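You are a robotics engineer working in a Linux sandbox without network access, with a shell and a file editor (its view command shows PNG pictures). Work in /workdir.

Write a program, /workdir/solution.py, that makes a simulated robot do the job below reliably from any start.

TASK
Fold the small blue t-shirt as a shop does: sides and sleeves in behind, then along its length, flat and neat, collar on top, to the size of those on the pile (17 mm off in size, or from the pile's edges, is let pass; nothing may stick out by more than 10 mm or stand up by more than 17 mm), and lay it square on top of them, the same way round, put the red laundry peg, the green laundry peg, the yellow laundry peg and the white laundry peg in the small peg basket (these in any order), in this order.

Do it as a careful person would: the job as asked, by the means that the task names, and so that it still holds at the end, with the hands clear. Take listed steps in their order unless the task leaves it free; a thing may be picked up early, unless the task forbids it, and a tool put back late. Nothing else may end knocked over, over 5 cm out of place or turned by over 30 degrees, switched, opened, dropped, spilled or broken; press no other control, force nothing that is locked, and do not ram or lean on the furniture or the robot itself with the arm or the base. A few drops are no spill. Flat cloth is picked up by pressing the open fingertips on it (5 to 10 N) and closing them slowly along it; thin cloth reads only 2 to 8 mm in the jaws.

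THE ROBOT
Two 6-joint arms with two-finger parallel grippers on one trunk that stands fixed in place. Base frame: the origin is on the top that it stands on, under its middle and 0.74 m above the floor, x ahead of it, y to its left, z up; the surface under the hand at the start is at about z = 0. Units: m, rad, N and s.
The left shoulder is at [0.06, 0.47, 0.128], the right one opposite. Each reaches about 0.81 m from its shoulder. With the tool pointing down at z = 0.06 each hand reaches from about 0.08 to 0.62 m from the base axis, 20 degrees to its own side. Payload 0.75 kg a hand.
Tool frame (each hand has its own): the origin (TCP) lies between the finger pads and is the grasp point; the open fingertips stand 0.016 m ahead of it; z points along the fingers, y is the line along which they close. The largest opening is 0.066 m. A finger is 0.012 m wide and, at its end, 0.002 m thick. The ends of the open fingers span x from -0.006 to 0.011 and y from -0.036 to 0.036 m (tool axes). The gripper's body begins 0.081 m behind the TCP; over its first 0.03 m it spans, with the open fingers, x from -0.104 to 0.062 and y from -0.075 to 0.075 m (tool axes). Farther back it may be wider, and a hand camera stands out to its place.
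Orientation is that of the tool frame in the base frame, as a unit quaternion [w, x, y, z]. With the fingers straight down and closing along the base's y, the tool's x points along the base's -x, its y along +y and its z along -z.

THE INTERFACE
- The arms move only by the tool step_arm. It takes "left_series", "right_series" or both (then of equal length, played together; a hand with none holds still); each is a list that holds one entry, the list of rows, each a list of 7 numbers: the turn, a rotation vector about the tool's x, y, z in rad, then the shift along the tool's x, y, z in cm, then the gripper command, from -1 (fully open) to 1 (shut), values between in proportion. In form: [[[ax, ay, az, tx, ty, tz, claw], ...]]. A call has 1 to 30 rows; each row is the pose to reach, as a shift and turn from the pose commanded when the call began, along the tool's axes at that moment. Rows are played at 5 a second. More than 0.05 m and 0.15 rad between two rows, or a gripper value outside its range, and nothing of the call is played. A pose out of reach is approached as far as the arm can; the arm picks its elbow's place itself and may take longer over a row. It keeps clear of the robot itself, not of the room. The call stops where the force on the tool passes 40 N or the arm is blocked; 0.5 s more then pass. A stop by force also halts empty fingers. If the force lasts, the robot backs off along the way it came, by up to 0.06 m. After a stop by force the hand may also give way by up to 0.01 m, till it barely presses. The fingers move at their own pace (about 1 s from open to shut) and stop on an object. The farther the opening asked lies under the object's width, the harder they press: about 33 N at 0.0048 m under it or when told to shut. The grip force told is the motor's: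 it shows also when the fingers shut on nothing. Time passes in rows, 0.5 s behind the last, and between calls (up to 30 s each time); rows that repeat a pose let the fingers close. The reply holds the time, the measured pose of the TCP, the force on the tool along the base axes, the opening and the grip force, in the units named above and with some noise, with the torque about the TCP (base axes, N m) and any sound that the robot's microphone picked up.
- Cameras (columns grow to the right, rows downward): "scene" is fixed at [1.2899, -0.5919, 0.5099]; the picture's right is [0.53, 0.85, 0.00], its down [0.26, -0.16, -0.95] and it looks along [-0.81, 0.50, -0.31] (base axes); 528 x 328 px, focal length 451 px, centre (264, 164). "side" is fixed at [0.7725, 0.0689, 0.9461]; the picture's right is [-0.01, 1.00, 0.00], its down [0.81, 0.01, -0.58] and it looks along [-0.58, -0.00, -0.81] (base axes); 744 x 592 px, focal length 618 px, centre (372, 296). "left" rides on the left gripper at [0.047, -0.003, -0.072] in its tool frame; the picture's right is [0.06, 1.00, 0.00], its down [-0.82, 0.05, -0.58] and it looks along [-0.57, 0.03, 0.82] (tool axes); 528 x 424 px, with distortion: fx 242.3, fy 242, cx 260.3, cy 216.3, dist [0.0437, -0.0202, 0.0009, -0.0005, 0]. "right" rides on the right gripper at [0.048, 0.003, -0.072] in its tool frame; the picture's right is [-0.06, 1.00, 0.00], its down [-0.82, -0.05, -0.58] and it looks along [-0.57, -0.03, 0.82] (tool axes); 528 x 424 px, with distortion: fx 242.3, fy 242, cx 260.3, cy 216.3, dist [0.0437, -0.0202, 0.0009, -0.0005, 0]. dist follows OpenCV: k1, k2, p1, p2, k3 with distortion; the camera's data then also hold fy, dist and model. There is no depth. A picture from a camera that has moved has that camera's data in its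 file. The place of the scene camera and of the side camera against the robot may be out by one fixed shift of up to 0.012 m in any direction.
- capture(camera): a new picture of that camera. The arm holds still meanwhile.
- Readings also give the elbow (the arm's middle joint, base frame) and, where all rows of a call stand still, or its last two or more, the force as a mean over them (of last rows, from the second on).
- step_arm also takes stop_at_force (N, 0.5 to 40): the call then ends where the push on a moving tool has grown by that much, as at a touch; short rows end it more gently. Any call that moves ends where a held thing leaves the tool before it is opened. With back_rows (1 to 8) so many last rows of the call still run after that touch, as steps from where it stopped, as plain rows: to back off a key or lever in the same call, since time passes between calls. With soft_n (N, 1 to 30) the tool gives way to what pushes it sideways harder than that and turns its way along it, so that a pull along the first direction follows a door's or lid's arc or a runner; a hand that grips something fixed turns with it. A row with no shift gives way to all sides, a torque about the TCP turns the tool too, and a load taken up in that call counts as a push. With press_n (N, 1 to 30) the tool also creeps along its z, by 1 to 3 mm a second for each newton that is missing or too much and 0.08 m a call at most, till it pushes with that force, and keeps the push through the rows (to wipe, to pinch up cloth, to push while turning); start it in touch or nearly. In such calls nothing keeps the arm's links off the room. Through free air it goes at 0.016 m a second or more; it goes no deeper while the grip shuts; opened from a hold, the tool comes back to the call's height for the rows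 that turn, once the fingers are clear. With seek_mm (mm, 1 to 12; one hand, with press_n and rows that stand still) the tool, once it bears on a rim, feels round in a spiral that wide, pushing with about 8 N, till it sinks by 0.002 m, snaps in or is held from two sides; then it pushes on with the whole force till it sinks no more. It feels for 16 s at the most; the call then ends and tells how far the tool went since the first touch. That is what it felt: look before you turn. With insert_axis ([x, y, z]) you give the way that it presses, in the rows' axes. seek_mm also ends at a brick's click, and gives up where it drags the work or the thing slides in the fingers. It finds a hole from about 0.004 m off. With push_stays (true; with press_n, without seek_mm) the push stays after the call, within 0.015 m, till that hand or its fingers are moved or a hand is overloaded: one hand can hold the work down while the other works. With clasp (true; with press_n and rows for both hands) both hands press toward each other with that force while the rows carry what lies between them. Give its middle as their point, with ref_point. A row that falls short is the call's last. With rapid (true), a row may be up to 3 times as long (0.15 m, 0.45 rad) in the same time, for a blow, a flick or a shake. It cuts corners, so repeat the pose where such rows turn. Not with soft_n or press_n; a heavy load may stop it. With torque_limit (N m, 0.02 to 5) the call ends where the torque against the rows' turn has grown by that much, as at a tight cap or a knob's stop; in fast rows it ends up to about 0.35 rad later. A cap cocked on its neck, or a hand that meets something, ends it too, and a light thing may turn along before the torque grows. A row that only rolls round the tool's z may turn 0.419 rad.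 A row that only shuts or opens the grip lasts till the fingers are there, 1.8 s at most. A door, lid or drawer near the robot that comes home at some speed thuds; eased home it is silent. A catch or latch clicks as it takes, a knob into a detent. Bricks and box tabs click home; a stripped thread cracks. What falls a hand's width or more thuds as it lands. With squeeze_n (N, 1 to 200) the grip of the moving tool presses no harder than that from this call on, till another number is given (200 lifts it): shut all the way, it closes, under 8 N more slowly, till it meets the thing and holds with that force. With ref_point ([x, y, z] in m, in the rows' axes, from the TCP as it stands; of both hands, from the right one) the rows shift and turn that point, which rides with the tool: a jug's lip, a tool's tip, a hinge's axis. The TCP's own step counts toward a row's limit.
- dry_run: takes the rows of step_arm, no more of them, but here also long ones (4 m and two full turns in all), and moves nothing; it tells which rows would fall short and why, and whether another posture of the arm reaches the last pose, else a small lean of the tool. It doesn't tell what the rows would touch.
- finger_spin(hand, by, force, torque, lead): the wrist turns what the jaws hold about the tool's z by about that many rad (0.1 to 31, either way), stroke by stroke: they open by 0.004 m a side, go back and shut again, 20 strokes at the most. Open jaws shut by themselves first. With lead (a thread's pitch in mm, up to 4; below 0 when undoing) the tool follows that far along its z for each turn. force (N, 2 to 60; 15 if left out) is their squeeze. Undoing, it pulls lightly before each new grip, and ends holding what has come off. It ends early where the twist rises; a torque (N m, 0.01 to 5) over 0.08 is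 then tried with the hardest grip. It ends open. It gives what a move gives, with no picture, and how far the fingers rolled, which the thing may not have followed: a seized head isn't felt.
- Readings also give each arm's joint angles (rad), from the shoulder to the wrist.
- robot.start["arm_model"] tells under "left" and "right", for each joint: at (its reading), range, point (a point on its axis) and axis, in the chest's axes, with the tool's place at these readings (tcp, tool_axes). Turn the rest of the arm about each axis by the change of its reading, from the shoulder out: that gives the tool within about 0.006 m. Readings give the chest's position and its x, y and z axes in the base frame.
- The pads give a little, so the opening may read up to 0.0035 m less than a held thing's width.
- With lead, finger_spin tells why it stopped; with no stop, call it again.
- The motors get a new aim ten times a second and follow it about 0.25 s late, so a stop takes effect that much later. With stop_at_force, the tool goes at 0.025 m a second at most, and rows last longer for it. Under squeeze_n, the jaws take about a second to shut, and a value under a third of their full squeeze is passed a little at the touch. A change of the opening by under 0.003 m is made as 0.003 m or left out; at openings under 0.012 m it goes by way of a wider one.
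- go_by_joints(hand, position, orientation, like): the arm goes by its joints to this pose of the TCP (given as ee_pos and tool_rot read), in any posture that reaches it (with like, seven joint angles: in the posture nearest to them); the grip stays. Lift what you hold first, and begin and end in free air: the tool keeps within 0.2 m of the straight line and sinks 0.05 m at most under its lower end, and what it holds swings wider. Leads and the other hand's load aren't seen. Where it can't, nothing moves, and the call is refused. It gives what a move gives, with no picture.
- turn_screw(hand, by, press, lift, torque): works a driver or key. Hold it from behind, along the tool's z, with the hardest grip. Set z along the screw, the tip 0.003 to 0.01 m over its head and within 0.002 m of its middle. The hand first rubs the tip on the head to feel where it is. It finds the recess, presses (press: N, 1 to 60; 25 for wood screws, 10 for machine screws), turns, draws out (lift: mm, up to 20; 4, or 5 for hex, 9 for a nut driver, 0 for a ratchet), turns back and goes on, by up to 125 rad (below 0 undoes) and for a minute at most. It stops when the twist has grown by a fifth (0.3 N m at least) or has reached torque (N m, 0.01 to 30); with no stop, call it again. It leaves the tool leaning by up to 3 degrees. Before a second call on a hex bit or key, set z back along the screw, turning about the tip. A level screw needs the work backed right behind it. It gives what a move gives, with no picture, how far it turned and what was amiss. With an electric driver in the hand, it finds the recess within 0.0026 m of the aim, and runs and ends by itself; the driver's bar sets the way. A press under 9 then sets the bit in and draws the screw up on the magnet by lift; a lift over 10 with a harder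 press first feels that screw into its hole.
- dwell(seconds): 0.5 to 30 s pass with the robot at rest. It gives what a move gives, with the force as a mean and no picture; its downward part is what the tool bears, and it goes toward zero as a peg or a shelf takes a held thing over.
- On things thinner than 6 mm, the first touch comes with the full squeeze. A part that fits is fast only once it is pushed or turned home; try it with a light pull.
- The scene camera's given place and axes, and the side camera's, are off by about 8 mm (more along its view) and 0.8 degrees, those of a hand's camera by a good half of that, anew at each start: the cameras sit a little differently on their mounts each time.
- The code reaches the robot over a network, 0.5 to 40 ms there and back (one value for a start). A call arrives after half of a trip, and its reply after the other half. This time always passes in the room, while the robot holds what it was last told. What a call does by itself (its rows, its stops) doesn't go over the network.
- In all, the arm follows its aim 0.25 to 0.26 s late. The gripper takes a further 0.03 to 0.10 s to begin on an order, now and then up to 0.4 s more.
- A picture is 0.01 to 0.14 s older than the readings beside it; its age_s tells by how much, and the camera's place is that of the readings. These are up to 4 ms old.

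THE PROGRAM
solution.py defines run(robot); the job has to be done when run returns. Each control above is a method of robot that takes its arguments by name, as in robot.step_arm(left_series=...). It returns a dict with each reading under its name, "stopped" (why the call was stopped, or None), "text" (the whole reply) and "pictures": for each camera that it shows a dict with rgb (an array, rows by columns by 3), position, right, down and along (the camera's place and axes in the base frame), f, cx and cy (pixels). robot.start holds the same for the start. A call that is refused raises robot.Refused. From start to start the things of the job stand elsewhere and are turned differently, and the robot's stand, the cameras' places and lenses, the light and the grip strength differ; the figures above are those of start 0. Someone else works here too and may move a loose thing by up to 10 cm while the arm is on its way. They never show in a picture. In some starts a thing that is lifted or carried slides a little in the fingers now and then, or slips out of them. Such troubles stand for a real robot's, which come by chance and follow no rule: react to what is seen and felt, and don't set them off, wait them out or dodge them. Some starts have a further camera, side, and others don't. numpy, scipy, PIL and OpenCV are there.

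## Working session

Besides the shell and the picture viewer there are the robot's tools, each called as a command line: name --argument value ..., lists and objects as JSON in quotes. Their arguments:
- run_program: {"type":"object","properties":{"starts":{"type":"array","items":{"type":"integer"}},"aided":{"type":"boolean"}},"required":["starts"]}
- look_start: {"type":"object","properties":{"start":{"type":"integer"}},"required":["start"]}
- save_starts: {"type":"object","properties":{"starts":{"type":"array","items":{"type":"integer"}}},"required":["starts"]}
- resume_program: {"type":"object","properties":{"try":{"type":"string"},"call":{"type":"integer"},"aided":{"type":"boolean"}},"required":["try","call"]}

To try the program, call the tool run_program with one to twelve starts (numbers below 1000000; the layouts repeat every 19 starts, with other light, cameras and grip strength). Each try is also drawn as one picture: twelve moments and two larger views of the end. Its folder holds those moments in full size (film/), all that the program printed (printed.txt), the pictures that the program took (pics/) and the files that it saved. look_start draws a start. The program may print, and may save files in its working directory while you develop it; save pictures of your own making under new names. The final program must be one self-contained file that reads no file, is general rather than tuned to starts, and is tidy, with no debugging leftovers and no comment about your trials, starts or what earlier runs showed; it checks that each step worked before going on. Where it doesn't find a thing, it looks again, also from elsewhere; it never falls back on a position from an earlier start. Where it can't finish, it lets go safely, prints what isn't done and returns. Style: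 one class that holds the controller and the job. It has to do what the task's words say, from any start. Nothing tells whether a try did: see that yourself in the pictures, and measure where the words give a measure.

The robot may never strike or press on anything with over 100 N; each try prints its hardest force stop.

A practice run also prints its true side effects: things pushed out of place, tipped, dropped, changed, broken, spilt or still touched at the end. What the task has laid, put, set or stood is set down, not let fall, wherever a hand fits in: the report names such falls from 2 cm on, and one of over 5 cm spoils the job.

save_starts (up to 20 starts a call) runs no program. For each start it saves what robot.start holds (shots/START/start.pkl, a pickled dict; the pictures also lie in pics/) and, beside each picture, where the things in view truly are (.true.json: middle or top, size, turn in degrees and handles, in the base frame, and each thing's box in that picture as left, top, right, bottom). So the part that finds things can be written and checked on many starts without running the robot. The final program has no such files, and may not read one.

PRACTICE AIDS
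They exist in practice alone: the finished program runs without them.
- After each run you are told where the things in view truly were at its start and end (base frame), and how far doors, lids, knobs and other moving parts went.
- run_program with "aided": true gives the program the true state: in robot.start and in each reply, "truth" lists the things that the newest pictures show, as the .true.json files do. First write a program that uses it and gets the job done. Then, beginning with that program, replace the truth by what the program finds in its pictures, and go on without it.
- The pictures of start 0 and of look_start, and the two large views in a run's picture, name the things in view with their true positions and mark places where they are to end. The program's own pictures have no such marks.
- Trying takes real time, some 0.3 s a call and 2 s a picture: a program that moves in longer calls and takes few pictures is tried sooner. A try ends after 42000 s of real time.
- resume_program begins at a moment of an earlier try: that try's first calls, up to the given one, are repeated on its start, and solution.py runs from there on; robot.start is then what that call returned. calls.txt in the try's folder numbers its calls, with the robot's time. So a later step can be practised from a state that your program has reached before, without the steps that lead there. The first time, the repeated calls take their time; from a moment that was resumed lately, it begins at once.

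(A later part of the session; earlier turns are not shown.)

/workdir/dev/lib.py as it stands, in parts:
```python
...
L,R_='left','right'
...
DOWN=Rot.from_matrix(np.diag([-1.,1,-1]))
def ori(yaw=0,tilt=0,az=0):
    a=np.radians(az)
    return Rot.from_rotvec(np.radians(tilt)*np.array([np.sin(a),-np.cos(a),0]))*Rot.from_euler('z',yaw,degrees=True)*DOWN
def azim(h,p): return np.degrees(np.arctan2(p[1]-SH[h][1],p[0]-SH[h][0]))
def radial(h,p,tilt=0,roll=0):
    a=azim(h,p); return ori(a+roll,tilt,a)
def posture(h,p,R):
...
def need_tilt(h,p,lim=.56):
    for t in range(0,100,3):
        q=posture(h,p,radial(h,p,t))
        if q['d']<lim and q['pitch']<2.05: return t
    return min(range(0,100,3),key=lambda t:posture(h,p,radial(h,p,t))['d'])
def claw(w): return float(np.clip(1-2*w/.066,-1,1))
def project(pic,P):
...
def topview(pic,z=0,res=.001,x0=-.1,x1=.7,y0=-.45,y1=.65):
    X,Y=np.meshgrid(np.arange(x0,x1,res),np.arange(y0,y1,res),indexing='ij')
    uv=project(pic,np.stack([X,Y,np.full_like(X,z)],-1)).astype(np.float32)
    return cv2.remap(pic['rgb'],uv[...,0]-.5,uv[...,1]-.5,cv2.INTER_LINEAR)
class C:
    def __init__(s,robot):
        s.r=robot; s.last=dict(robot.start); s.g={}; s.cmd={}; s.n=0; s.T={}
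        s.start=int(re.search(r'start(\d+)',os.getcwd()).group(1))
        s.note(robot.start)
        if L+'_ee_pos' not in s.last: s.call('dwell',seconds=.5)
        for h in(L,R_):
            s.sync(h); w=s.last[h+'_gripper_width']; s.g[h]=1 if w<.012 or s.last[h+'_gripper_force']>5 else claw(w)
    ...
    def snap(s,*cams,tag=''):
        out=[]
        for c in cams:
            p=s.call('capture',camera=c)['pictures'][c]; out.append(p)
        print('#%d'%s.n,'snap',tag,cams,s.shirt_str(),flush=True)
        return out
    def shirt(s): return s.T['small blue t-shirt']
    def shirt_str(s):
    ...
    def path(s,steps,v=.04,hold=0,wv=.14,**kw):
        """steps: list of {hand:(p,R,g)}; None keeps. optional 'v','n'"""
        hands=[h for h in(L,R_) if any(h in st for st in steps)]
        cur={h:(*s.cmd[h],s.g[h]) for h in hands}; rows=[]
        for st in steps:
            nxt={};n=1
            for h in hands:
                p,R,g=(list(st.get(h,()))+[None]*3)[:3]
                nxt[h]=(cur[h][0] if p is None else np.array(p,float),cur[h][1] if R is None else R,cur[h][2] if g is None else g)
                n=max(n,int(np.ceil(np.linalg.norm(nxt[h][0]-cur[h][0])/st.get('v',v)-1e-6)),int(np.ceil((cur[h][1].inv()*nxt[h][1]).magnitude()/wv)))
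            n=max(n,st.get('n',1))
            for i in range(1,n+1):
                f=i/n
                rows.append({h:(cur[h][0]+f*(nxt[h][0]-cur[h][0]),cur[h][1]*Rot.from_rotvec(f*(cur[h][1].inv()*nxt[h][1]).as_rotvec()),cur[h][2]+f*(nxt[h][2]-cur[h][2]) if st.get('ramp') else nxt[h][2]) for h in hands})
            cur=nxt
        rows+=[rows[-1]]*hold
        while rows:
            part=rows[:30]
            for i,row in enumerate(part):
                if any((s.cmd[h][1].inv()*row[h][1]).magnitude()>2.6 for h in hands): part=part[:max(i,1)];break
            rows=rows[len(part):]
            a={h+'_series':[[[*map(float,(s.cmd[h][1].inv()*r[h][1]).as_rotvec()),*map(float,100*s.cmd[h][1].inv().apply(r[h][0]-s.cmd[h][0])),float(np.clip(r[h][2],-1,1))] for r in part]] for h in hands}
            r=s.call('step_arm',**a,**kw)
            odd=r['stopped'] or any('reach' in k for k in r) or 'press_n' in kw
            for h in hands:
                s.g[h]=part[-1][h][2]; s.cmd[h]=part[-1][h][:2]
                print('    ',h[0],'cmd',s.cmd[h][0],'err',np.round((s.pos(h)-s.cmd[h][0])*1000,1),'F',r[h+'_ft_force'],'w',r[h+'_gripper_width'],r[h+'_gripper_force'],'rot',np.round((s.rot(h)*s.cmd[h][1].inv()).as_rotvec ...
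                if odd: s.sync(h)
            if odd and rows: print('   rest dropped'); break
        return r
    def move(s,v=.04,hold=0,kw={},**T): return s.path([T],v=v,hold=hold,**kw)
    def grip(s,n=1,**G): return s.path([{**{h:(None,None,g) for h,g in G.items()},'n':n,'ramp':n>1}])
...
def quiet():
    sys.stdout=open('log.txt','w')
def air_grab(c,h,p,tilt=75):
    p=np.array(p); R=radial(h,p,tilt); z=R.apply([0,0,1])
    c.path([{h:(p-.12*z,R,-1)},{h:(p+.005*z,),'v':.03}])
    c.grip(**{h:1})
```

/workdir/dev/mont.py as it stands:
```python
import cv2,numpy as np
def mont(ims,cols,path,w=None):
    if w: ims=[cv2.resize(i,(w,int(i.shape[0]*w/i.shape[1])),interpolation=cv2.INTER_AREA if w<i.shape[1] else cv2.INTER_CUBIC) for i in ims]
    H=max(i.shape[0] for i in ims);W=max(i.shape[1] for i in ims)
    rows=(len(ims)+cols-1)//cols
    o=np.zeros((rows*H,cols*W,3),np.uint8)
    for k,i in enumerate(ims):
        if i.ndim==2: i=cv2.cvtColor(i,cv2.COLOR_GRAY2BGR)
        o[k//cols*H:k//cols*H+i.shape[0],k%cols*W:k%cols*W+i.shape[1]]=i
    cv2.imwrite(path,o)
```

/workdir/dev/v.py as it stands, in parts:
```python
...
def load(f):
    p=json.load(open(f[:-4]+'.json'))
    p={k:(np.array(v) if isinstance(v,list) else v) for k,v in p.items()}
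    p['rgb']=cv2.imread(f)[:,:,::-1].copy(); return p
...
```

View /workdir/dev/a.png

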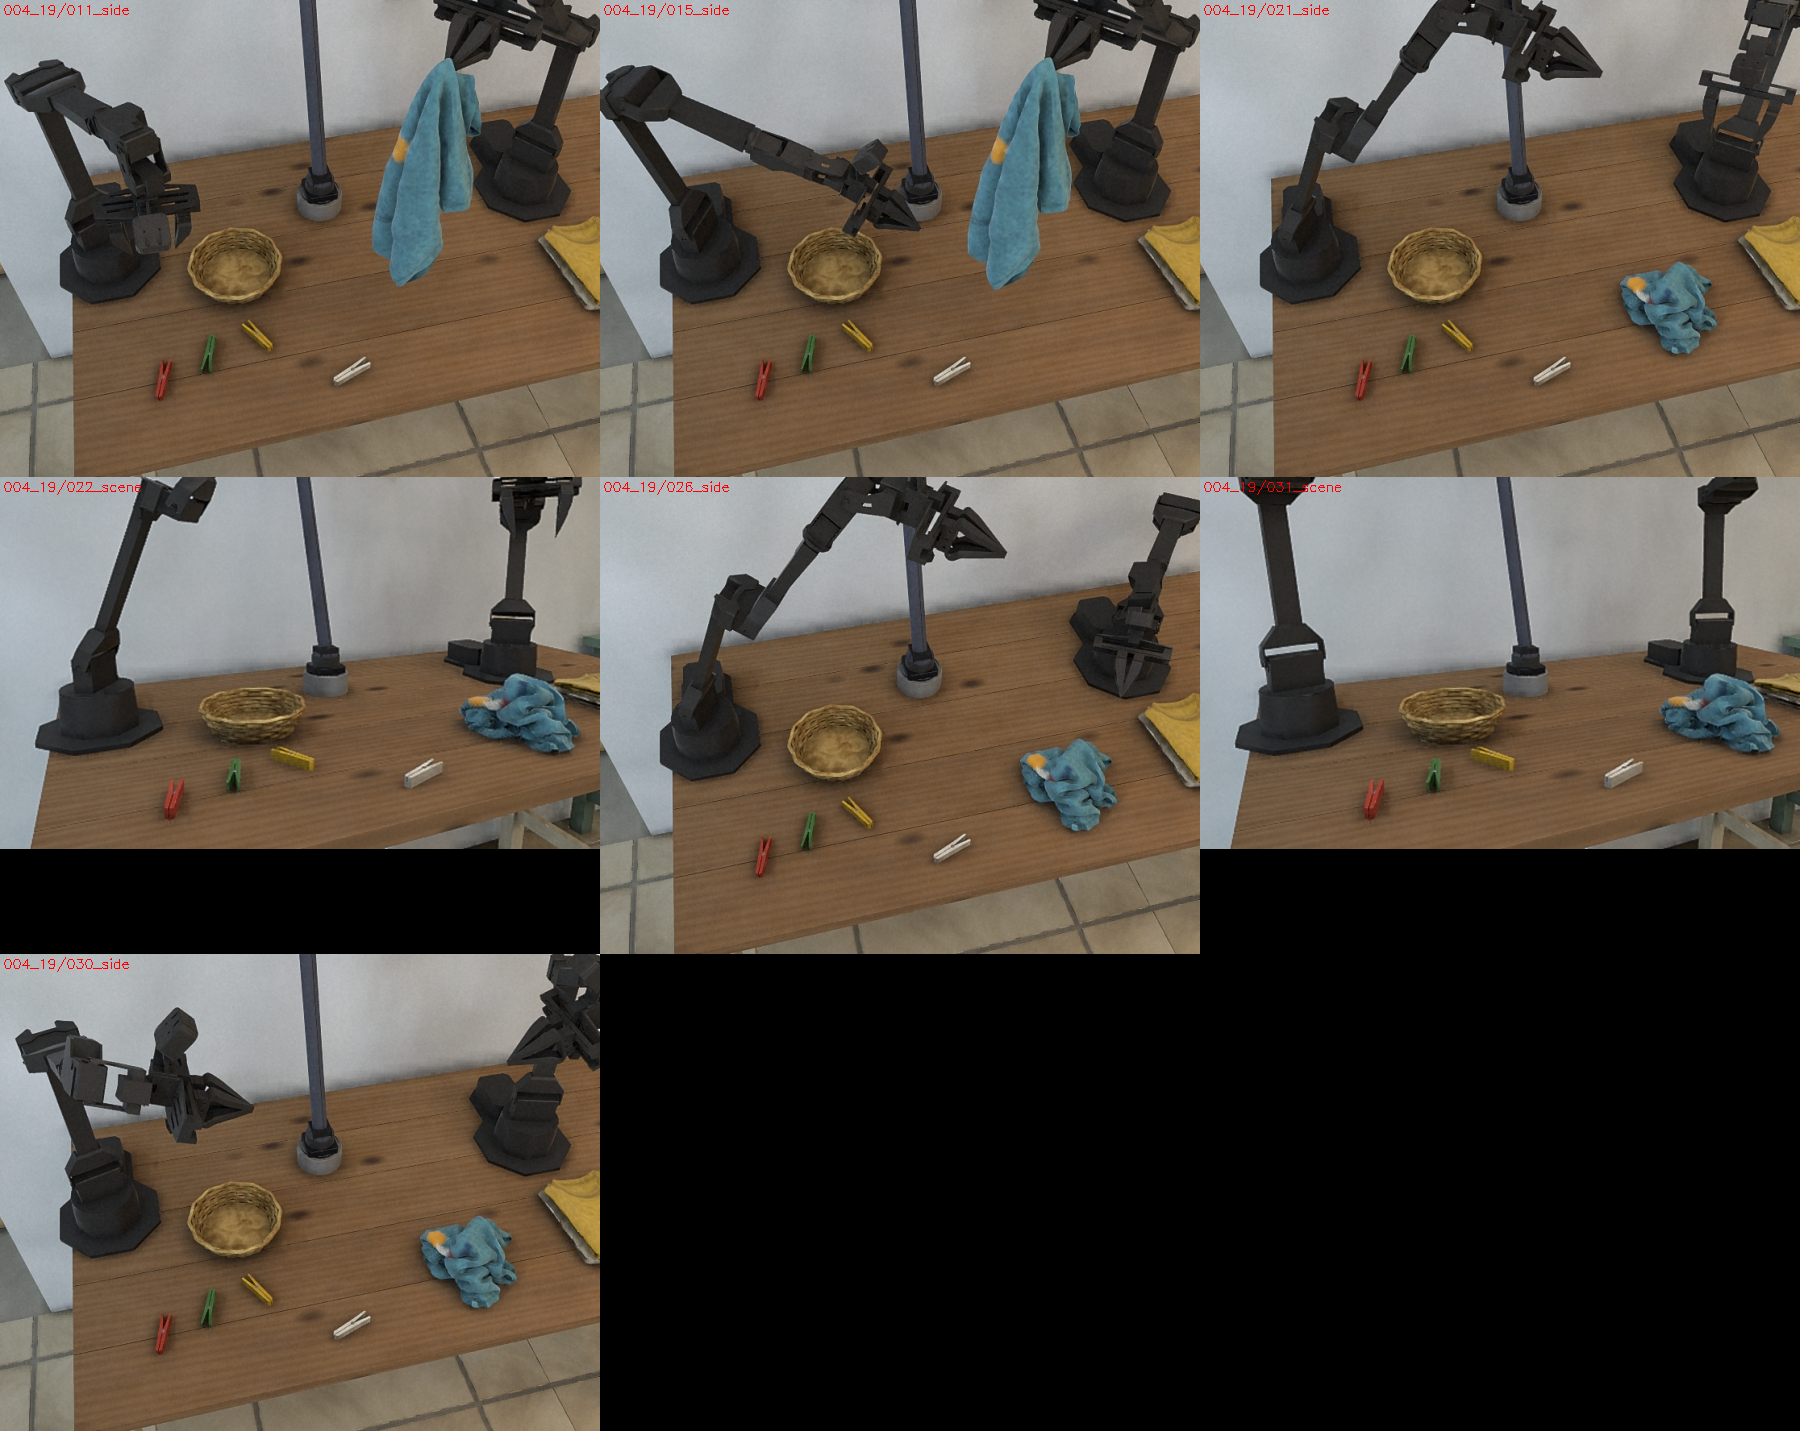

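```bash
cd /workdir; python3 - <<'E'
s=open('dev/lib.py').read()
s=s.replace('''def claw(w)''','''def decomp(h,p,R):
    z=R.apply([0,0,1]); t=np.degrees(np.arccos(np.clip(-z[2],-1,1))); az=np.degrees(np.arctan2(z[1],z[0])); a=azim(h,p)
    M=(ori(0,t,az)*DOWN.inv()).inv()*R*DOWN.inv(); yaw=M.as_rotvec(degrees=True)[2]
    return np.array([(yaw-a+180)%360-180,t*np.cos(np.radians(az-a)),t*np.sin(np.radians(az-a))])
def compose(h,p,q):
    a=azim(h,p); return ori(a+q[0],np.hypot(q[1],q[2]),a+np.degrees(np.arctan2(q[2],q[1])))
def auto(h,p,yaw=None,tilt=0):
    t=max(tilt,need_tilt(h,p)); a=azim(h,p)
    return (np.array(p,float),ori(a if yaw is None else yaw,t,a))
def claw(w)''')
old=s[s.index("                n=max(n,int(np.ceil(np.linalg.norm(nxt"):s.index("            cur=nxt")]
new='''                n=max(n,int(np.ceil(np.linalg.norm(nxt[h][0]-cur[h][0])/st.get('v',v)-1e-6)))
            n=max(n,st.get('n',1)); Q={h:(decomp(h,*cur[h][:2]),decomp(h,*nxt[h][:2])) for h in hands}
            def at(h,f):
                p=cur[h][0]+f*(nxt[h][0]-cur[h][0])
                return (p,compose(h,p,Q[h][0]+f*(Q[h][1]-Q[h][0])),cur[h][2]+f*(nxt[h][2]-cur[h][2]) if st.get('ramp') else nxt[h][2])
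            while True:
                seg=[{h:at(h,i/n) for h in hands} for i in range(n+1)]
                m=max((a[h][1].inv()*b[h][1]).magnitude() for h in hands for a,b in zip(seg,seg[1:]))
                if m<=wv: break
                n=max(n+1,int(n*m/wv))
            rows+=seg[1:]
'''
s=s.replace(old,new)
s=s.replace("s.r=robot; s.last","s.r=robot; s.rec=[]; s.last")
s=s.replace("out.append(p)\n","out.append(p); s.rec.append(dict(cam=c,tag=tag,pic=p,read={k:v for k,v in s.last.items() if k.startswith(('left_','right_'))},truth=dict(s.T)))\n")
s=s.replace("    def shirt(s):","    def dump(s): pickle.dump(dict(rec=s.rec,model=s.r.start.get('arm_model')),open('rec.pkl','wb'))\n    def shirt(s):")
s=s.replace("def air_grab(c,h,p,tilt=75)","def air_grab(c,h,p,tilt=50)")
open('dev/lib.py','w').write(s)
E
cat > solution.py <<'E'
import sys; sys.path.insert(0,'/workdir/dev')
from lib import *
def run(robot):
    quiet()
    c=C(robot); c.snap('side','scene',L,R_)
    for h,sg in((L,1),(R_,-1)):
        o=R_ if h==L else L
        c.move(**{o:auto(o,[.3,-.5*sg,.3])})
        for (x,y,z,roll,tilt) in [(.33,.2,.3,0,0),(.3,.1,.2,0,0),(.25,.25,.15,0,-15),(.3,.2,.3,70*sg,10),(.35,.1,.2,100*sg,10),(.3,.15,.42,165*sg,35),(.3,.1,.3,165*sg,35),(.33,.0,.2,165*sg,35),(.33,.3,.35,165*sg,30),(.35,.15,.15,165*sg,0),(.33,.15,.3,-80*sg,10),(.3,.1,.42,-165*sg,35),(.3,.1,.25,-165*sg,35),(.3,.1,.16,-60*sg,0),(.3,.05,.16,0,30)]:
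            p=np.array([x,y*sg,z]); c.move(hold=1,**{h:(p,radial(h,p,tilt,roll))}); c.snap(h,'side',tag='cal')
    c.dump()
    if c.start%19: return
    c.move(right=auto(R_,[.3,-.3,.3]))
    k=c.start//19
    g=np.array([[.372,.085,.016],[.372,.085,.016],[.267,.213,.016]][k]); yaw=[0,-30,-60][k]
    c.path([{L:([g[0],g[1],.15],ori(yaw),claw(.04))},{L:(g,),'v':.03}])
    c.grip(left=1)
    c.path([{L:([g[0],g[1],.2],)},{L:auto(L,[.28,.05,.58],tilt=80)}],hold=3)
    c.snap('side','scene',tag='hang')
    oc=np.array(c.shirt()['own_corners'])
    air_grab(c,R_,oc[2 if k<2 else 3]+[0,0,.015])
    c.snap('side','right')
    if c.last['right_gripper_width']<.001: return
    sp=[.21,.22,.2][k]
    c.path([{L:auto(L,[.3,.1,.5],tilt=70),R_:auto(R_,[.3,-.12,.25],tilt=50)},{L:([.3,sp,.5],ori(-90,70,-80)),R_:([.3,-sp,.5],ori(90,70,80))}],hold=3)
    c.snap('side','scene')
    c.path([{L:auto(L,[.2,sp,.42],tilt=50),R_:auto(R_,[.2,-sp,.42],tilt=50)},{L:auto(L,[.3,sp,.25],tilt=30),R_:auto(R_,[.3,-sp,.25],tilt=30)},{L:auto(L,[.5,sp,.05],tilt=30),R_:auto(R_,[.5,-sp,.05],tilt=30)}])
    c.snap('side','scene')
E
python3 -c "
import sys; sys.path.insert(0,'/workdir/dev')
from lib import *
for p,t,r in (([.3,.15,.42],35,165),([.3,.1,.42],35,-165),([.28,.05,.58],80,0),([.33,0,.2],35,165),([.33,.3,.35],30,165),([.33,.2,.3],0,0),([.3,.2,.3],10,70)):
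    R=radial(L,p,t,r); print(posture(L,p,R),decomp(L,p,R),(compose(L,p,decomp(L,p,R))*R.inv()).magnitude())
"
```

```text
{'d': np.float64(0.538), 'pitch': np.float64(1.49), 'fr': np.float64(0.0), 'roll': np.float64(-2.88)} [165.  35.   0.] 3.1409514705139285e-16
{'d': np.float64(0.56), 'pitch': np.float64(1.51), 'fr': np.float64(-0.0), 'roll': np.float64(2.88)} [-165.   35.    0.] 8.715427528620302e-16
{'d': np.float64(0.56), 'pitch': np.float64(0.83), 'fr': np.float64(-0.0), 'roll': np.float64(0.0)} [ 0. 80.  0.] 0.0
{'d': np.float64(0.488), 'pitch': np.float64(0.82), 'fr': np.float64(-0.0), 'roll': np.float64(-2.88)} [165.  35.  -0.] 2.1544120232613906e-16
{'d': np.float64(0.452), 'pitch': np.float64(1.37), 'fr': np.float64(-0.0), 'roll': np.float64(-2.88)} [165.  30.   0.] 0.0
{'d': np.float64(0.533), 'pitch': np.float64(1.84), 'fr': np.float64(0.0), 'roll': np.float64(0.0)} [0. 0. 0.] 0.0
{'d': np.float64(0.493), 'pitch': np.float64(1.61), 'fr': np.float64(0.0), 'roll': np.float64(-1.22)} [70. 10.  0.] 1.0289765674229029e-15
```

run_program --starts '[0,19,38,3,6]' --aided true

```text
start 0: the program ran to its end; ended at 107 s after 108 calls; force stops 0; side effects: ww tee is still touched; picture: runs/005_start0/film.png
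truly, at the start (base frame, m): small blue t-shirt middle [0.311, 0.153, 0.033], its own corners (two of the hem, then the upper outer ends) [[0.331, 0.09, 0.002], [0.338, 0.123, 0.001], [0.267, 0.213, 0.001], [0.365, 0.09, 0.001]], the middle of its top edge [0.294, 0.099, 0.03], 21% lying open; red laundry peg middle [0.371, -0.389, 0.008], turned 164.0 degrees; small peg basket top [0.159, -0.218, 0.006], turned -94.0 degrees; green laundry peg middle [0.336, -0.3, 0.008], turned -18.0 degrees; yellow laundry peg middle [0.319, -0.204, 0.008], turned -151.0 degrees; white laundry peg middle [0.436, -0.054, 0.008], turned 111.0 degrees; folded yellow t-shirt middle [0.314, 0.522, 0.031], turned 93.0 degrees; folded cream t-shirt middle [0.303, 0.516, 0.01], turned 91.0 degrees; small peg basket middle [0.159, -0.218, 0.027], turned 86.0 degrees
truly, at the end (base frame, m): small blue t-shirt middle [0.294, 0.041, 0.282], its own corners (two of the hem, then the upper outer ends) [[0.207, -0.036, 0.228], [0.271, 0.043, 0.068], [0.349, 0.042, 0.082], [0.292, 0.026, 0.535]], the middle of its top edge [0.34, 0.072, 0.318], 13% lying open; red laundry peg middle [0.371, -0.389, 0.008], turned 164.0 degrees; small peg basket top [0.159, -0.218, 0.006], turned -94.0 degrees; green laundry peg middle [0.336, -0.3, 0.008], turned -18.0 degrees; yellow laundry peg middle [0.319, -0.204, 0.008], turned -151.0 degrees; white laundry peg middle [0.436, -0.054, 0.008], turned 111.0 degrees; small peg basket middle [0.159, -0.218, 0.027], turned 86.0 degrees

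start 19: the program ran to its end; ended at 99 s after 108 calls; force stops 0; side effects: ww tee is still touched; picture: runs/005_start19/film.png
truly, at the start (base frame, m): small blue t-shirt middle [0.311, 0.153, 0.033], its own corners (two of the hem, then the upper outer ends) [[0.331, 0.09, 0.002], [0.338, 0.123, 0.001], [0.267, 0.213, 0.001], [0.365, 0.09, 0.001]], the middle of its top edge [0.294, 0.099, 0.03], 21% lying open; red laundry peg middle [0.371, -0.389, 0.008], turned 164.0 degrees; small peg basket top [0.159, -0.218, 0.006], turned -94.0 degrees; green laundry peg middle [0.336, -0.3, 0.008], turned -18.0 degrees; yellow laundry peg middle [0.319, -0.204, 0.008], turned -151.0 degrees; white laundry peg middle [0.436, -0.054, 0.008], turned 111.0 degrees; small peg basket middle [0.159, -0.218, 0.027], turned 86.0 degrees
truly, at the end (base frame, m): small blue t-shirt middle [0.291, 0.054, 0.292], its own corners (two of the hem, then the upper outer ends) [[0.257, 0.005, 0.226], [0.278, 0.046, 0.076], [0.322, 0.087, 0.094], [0.296, 0.028, 0.542]], the middle of its top edge [0.277, 0.1, 0.331], 10% lying open; red laundry peg middle [0.371, -0.389, 0.008], turned 164.0 degrees; small peg basket top [0.159, -0.218, 0.006], turned -94.0 degrees; green laundry peg middle [0.336, -0.3, 0.008], turned -18.0 degrees; yellow laundry peg middle [0.319, -0.204, 0.008], turned -151.0 degrees; white laundry peg middle [0.436, -0.054, 0.008], turned 111.0 degrees; small peg basket middle [0.159, -0.218, 0.027], turned 86.0 degrees

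start 38: the program ran to its end; ended at 100 s after 108 calls; force stops 0; side effects: ww tee is still touched; picture: runs/005_start38/film.png
truly, at the start (base frame, m): small blue t-shirt middle [0.311, 0.153, 0.033], its own corners (two of the hem, then the upper outer ends) [[0.331, 0.09, 0.002], [0.338, 0.123, 0.001], [0.267, 0.213, 0.001], [0.365, 0.09, 0.001]], the middle of its top edge [0.294, 0.099, 0.03], 21% lying open; red laundry peg middle [0.371, -0.389, 0.008], turned 164.0 degrees; small peg basket top [0.159, -0.218, 0.006], turned -94.0 degrees; green laundry peg middle [0.336, -0.3, 0.008], turned -18.0 degrees; yellow laundry peg middle [0.319, -0.204, 0.008], turned -151.0 degrees; white laundry peg middle [0.436, -0.054, 0.008], turned 111.0 degrees; small peg basket middle [0.159, -0.218, 0.027], turned 86.0 degrees
truly, at the end (base frame, m): small blue t-shirt middle [0.299, 0.007, 0.457], its own corners (two of the hem, then the upper outer ends) [[0.335, 0.023, 0.28], [0.276, -0.007, 0.423], [0.294, 0.03, 0.57], [0.28, -0.056, 0.269]], the middle of its top edge [0.268, 0.003, 0.428], 10% lying open; red laundry peg middle [0.371, -0.389, 0.008], turned 164.0 degrees; small peg basket top [0.159, -0.218, 0.006], turned -94.0 degrees; green laundry peg middle [0.336, -0.3, 0.008], turned -18.0 degrees; yellow laundry peg middle [0.319, -0.204, 0.008], turned -151.0 degrees; white laundry peg middle [0.436, -0.054, 0.008], turned 111.0 degrees; small peg basket middle [0.159, -0.218, 0.027], turned 86.0 degrees

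start 3: the program ran to its end; ended at 82 s after 98 calls; force stops 0; side effects: none; picture: runs/005_start3/film.png
truly, at the start (base frame, m): small blue t-shirt middle [0.346, 0.126, 0.033], its own corners (two of the hem, then the upper outer ends) [[0.372, 0.065, 0.002], [0.376, 0.098, 0.001], [0.297, 0.182, 0.001], [0.405, 0.067, 0.001]], the middle of its top edge [0.335, 0.071, 0.03], 21% lying open; red laundry peg middle [0.318, -0.419, 0.008], turned 63.0 degrees; small peg basket top [0.205, -0.214, 0.006], turned -111.0 degrees; green laundry peg middle [0.4, -0.315, 0.008], turned 82.0 degrees; yellow laundry peg middle [0.394, -0.218, 0.008], turned 173.0 degrees; white laundry peg middle [0.403, -0.15, 0.008], turned -53.0 degrees; folded yellow t-shirt middle [0.359, 0.476, 0.031], turned 100.0 degrees; folded cream t-shirt middle [0.348, 0.464, 0.01], turned 97.0 degrees; small peg basket middle [0.205, -0.214, 0.027], turned 69.0 degrees
truly, at the end (base frame, m): small blue t-shirt middle [0.346, 0.126, 0.033], its own corners (two of the hem, then the upper outer ends) [[0.372, 0.065, 0.002], [0.376, 0.098, 0.001], [0.297, 0.182, 0.001], [0.405, 0.067, 0.001]], the middle of its top edge [0.335, 0.071, 0.03], 21% lying open; red laundry peg middle [0.318, -0.419, 0.008], turned 63.0 degrees; small peg basket top [0.205, -0.214, 0.006], turned -111.0 degrees; green laundry peg middle [0.4, -0.315, 0.008], turned 82.0 degrees; yellow laundry peg middle [0.394, -0.218, 0.008], turned 173.0 degrees; white laundry peg middle [0.403, -0.15, 0.008], turned -53.0 degrees; small peg basket middle [0.205, -0.214, 0.027], turned 69.0 degrees; folded yellow t-shirt middle [0.359, 0.476, 0.031], turned 100.0 degrees; folded cream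 t-shirt middle [0.348, 0.464, 0.01], turned 97.0 degrees

start 6: the program ran to its end; ended at 84 s after 98 calls; force stops 0; side effects: none; picture: runs/005_start6/film.png
truly, at the start (base frame, m): small blue t-shirt middle [0.294, 0.206, 0.033], its own corners (two of the hem, then the upper outer ends) [[0.309, 0.141, 0.002], [0.319, 0.173, 0.001], [0.256, 0.27, 0.001], [0.342, 0.137, 0.001]], the middle of its top edge [0.273, 0.153, 0.031], 21% lying open; red laundry peg middle [0.392, -0.358, 0.008], turned 178.0 degrees; small peg basket top [0.207, -0.194, 0.006], turned -74.0 degrees; green laundry peg middle [0.435, -0.269, 0.008], turned -174.0 degrees; yellow laundry peg middle [0.433, -0.178, 0.008], turned -12.0 degrees; white laundry peg middle [0.424, 0.032, 0.008], turned -179.0 degrees; small peg basket middle [0.207, -0.194, 0.027], turned 106.0 degrees
truly, at the end (base frame, m): small blue t-shirt middle [0.294, 0.206, 0.033], its own corners (two of the hem, then the upper outer ends) [[0.309, 0.141, 0.002], [0.319, 0.173, 0.001], [0.256, 0.27, 0.001], [0.342, 0.137, 0.001]], the middle of its top edge [0.273, 0.153, 0.031], 21% lying open; red laundry peg middle [0.392, -0.358, 0.008], turned 178.0 degrees; small peg basket top [0.207, -0.194, 0.006], turned -74.0 degrees; green laundry peg middle [0.435, -0.269, 0.008], turned -174.0 degrees; yellow laundry peg middle [0.433, -0.178, 0.008], turned -12.0 degrees; white laundry peg middle [0.424, 0.032, 0.008], turned -179.0 degrees; small peg basket middle [0.207, -0.194, 0.027], turned 106.0 degrees; folded yellow t-shirt middle [0.31, 0.57, 0.031], turned 62.0 degrees; folded cream t-shirt middle [0.301, 0.566, 0.01], turned 60.0 degrees
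```

```bash
cd /workdir; grep -h reach runs/005_start0/log.txt | cut -c1-220; for s in 0 19 38; do tail -n 22 runs/005_start$s/log.txt | grep -v '^     r\|^     l' | cut -c1-230; done;  python3 dev/v.py c 4 450 '005_start0/pics/1[0-9][0-9]_side' '005_start19/pics/1[0-9][0-9]_side' '005_start38/pics/1[0-9][0-9]_side'
```

```text
#92 snap cal ('right', 'side') centre=[0.311,0.153,0.033] top_z=0.107 own_corners=[[0.331,0.09,0.002],[0.338,0.123,0.001],[0.267,0.213,0.001],[0.365,0.09,0.001]] lies_open=0.21 neck=[0.294,0.099,0.03]
#93 step_arm real 2.9 clock 82.9  
#95 snap cal ('right', 'side') centre=[0.311,0.153,0.033] top_z=0.107 own_corners=[[0.331,0.09,0.002],[0.338,0.123,0.001],[0.267,0.213,0.001],[0.365,0.09,0.001]] lies_open=0.21 neck=[0.294,0.099,0.03]
#96 step_arm real 1.8 clock 85.5  
#98 snap cal ('right', 'side') centre=[0.311,0.153,0.033] top_z=0.107 own_corners=[[0.331,0.09,0.002],[0.338,0.123,0.001],[0.267,0.213,0.001],[0.365,0.09,0.001]] lies_open=0.21 neck=[0.294,0.099,0.03]
#99 step_arm real 1.6 clock 87.9  
#100 step_arm real 9.3 clock 91.8  
#101 step_arm real 93.8 clock 97.3  
#102 step_arm real 59.2 clock 102.1  
#104 snap hang ('side', 'scene') centre=[0.296,0.027,0.278] top_z=0.552 own_corners=[[0.229,0.071,0.221],[0.278,0.026,0.064],[0.326,-0.002,0.078],[0.292,0.025,0.532]] lies_open=0.11 neck=[0.328,0.072,0.313]
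#105 step_arm real 32.5 clock 105.3  
#106 step_arm real 14.0 clock 106.8  
#108 snap  ('side', 'right') centre=[0.294,0.042,0.282] top_z=0.555 own_corners=[[0.207,-0.036,0.228],[0.271,0.043,0.068],[0.349,0.042,0.082],[0.292,0.026,0.535]] lies_open=0.13 neck=[0.34,0.072,0.318]
#92 snap cal ('right', 'side') centre=[0.311,0.153,0.033] top_z=0.107 own_corners=[[0.331,0.09,0.002],[0.338,0.123,0.001],[0.267,0.213,0.001],[0.365,0.09,0.001]] lies_open=0.21 neck=[0.294,0.099,0.03]
#93 step_arm real 2.8 clock 79.5  
#95 snap cal ('right', 'side') centre=[0.311,0.153,0.033] top_z=0.107 own_corners=[[0.331,0.09,0.002],[0.338,0.123,0.001],[0.267,0.213,0.001],[0.365,0.09,0.001]] lies_open=0.21 neck=[0.294,0.099,0.03]
#96 step_arm real 1.8 clock 82.1  
#98 snap cal ('right', 'side') centre=[0.311,0.153,0.033] top_z=0.107 own_corners=[[0.331,0.09,0.002],[0.338,0.123,0.001],[0.267,0.213,0.001],[0.365,0.09,0.001]] lies_open=0.21 neck=[0.294,0.099,0.03]
#99 step_arm real 1.4 clock 84.3  
#100 step_arm real 9.2 clock 88.2  
#101 step_arm real 19.3 clock 89.5  
#102 step_arm real 58.1 clock 93.8  
#104 snap hang ('side', 'scene') centre=[0.291,0.037,0.29] top_z=0.565 own_corners=[[0.214,0.039,0.235],[0.269,0.029,0.075],[0.329,0.03,0.09],[0.297,0.027,0.539]] lies_open=0.12 neck=[0.323,0.098,0.326]
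#105 step_arm real 28.7 clock 97.0  
#106 step_arm real 15.1 clock 98.5  
#108 snap  ('side', 'right') centre=[0.291,0.054,0.292] top_z=0.568 own_corners=[[0.257,0.005,0.226],[0.278,0.046,0.076],[0.322,0.087,0.094],[0.296,0.028,0.542]] lies_open=0.1 neck=[0.277,0.1,0.331]
#92 snap cal ('right', 'side') centre=[0.311,0.153,0.033] top_z=0.107 own_corners=[[0.331,0.09,0.002],[0.338,0.123,0.001],[0.267,0.213,0.001],[0.365,0.09,0.001]] lies_open=0.21 neck=[0.294,0.099,0.03]
#93 step_arm real 3.5 clock 81.0  
#95 snap cal ('right', 'side') centre=[0.311,0.153,0.033] top_z=0.107 own_corners=[[0.331,0.09,0.002],[0.338,0.123,0.001],[0.267,0.213,0.001],[0.365,0.09,0.001]] lies_open=0.21 neck=[0.294,0.099,0.03]
#96 step_arm real 2.3 clock 83.5  
#98 snap cal ('right', 'side') centre=[0.311,0.153,0.033] top_z=0.107 own_corners=[[0.331,0.09,0.002],[0.338,0.123,0.001],[0.267,0.213,0.001],[0.365,0.09,0.001]] lies_open=0.21 neck=[0.294,0.099,0.03]
#99 step_arm real 2.1 clock 85.8  
#100 step_arm real 12.2 clock 89.3  
#101 step_arm real 32.5 clock 90.8  
#102 step_arm real 76.7 clock 95.1  
#104 snap hang ('side', 'scene') centre=[0.3,0.008,0.456] top_z=0.6 own_corners=[[0.332,0.027,0.279],[0.279,-0.009,0.421],[0.294,0.03,0.568],[0.286,-0.05,0.261]] lies_open=0.1 neck=[0.269,0.004,0.427]
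#105 step_arm real 49.5 clock 98.3  
#106 step_arm real 33.5 clock 100.5  
#108 snap  ('side', 'right') centre=[0.299,0.007,0.457] top_z=0.602 own_corners=[[0.335,0.023,0.28],[0.276,-0.007,0.423],[0.294,0.03,0.57],[0.28,-0.056,0.269]] lies_open=0.1 neck=[0.268,0.003,0.428]
```

View /workdir/dev/a.png

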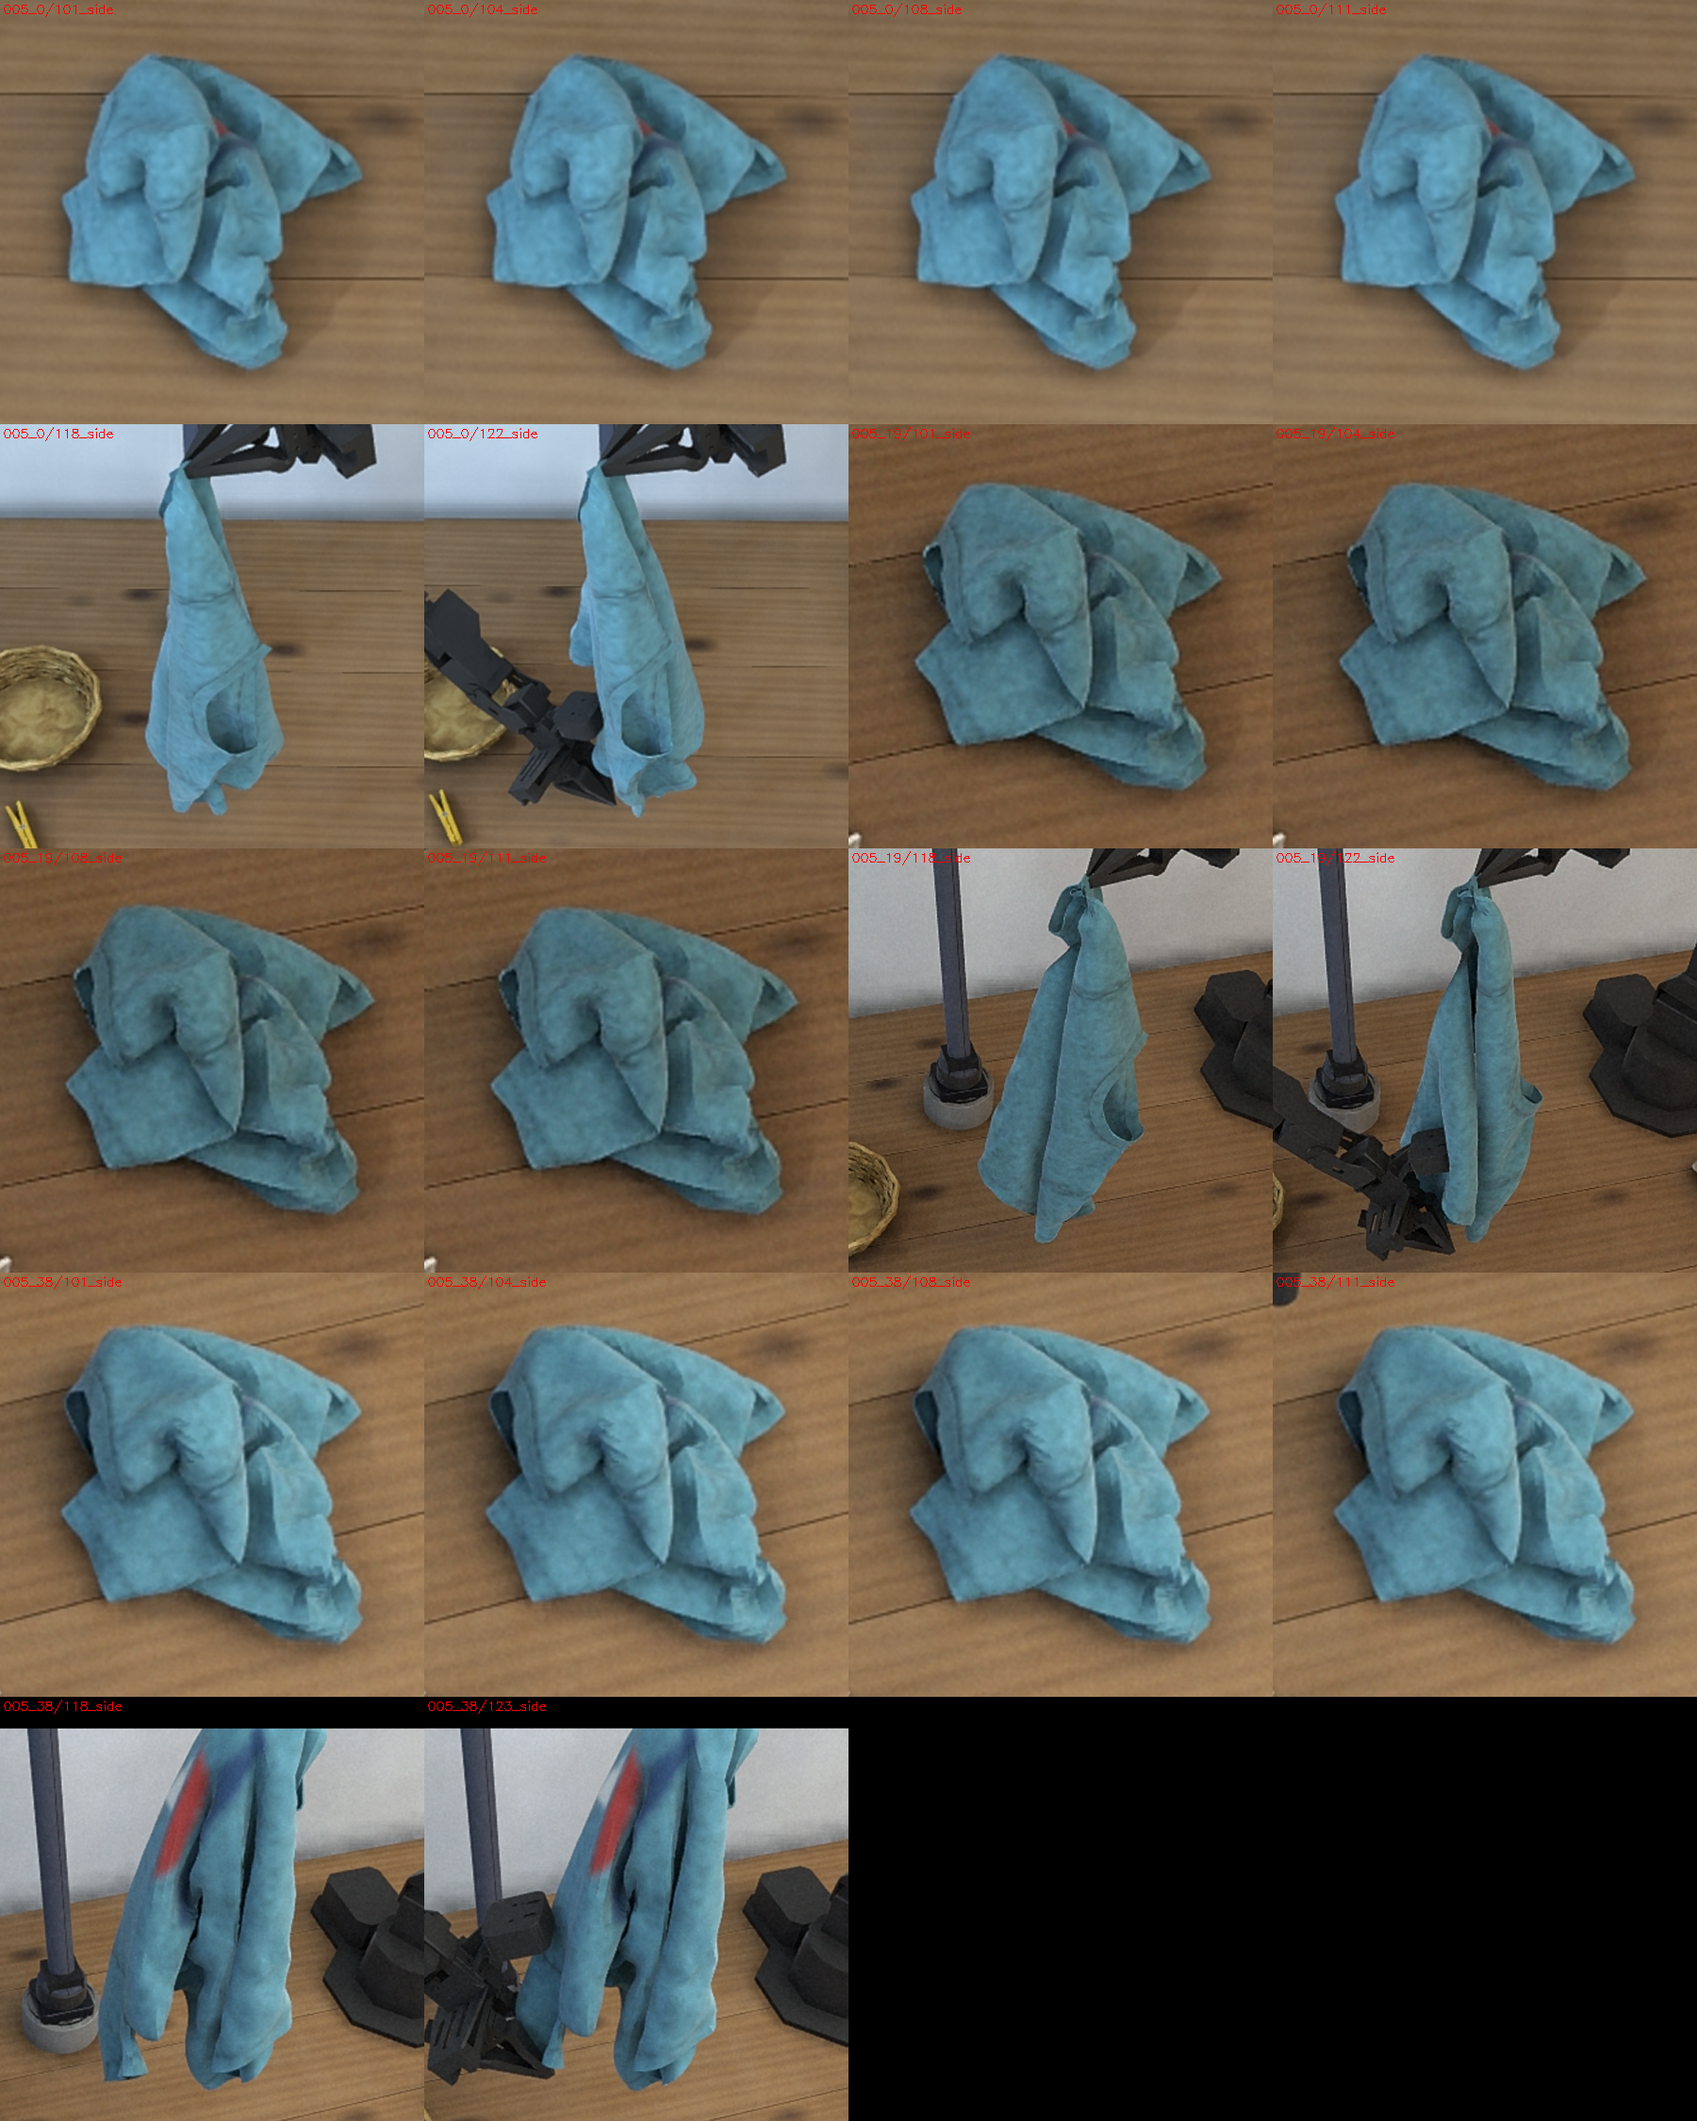

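```bash
cd /workdir; cat > dev/t1.py <<'E'
import sys; sys.path.insert(0,'/workdir/dev')
from lib import *
from mont import *
d=pickle.load(open('runs/005_start0/rec.pkl','rb'))['rec']
H=[r for r in d if r['cam'] in(L,R_) and r['tag']=='cal']
ims=[]
for r in [d[0]]+[H[i] for i in (0,5,11,12,20)]:
    i=topview(r['pic'],0,.002,-.15,.65,-.55,.65)[:,:,::-1].copy()
    for n,t in r['truth'].items():
        x,y,_=t['centre']; cv2.circle(i,(int((y+.55)/.002),int((x+.15)/.002)),3,(255,0,255),-1)
    for x,y in((0,0),(.06,.47),(.06,-.47)): cv2.circle(i,(int((y+.55)/.002),int((x+.15)/.002)),3,(255,255,0),-1)
    ims.append(i)
mont(ims,3,'dev/a.png')
E
python3 dev/t1.py
```

```text
(no output)
```

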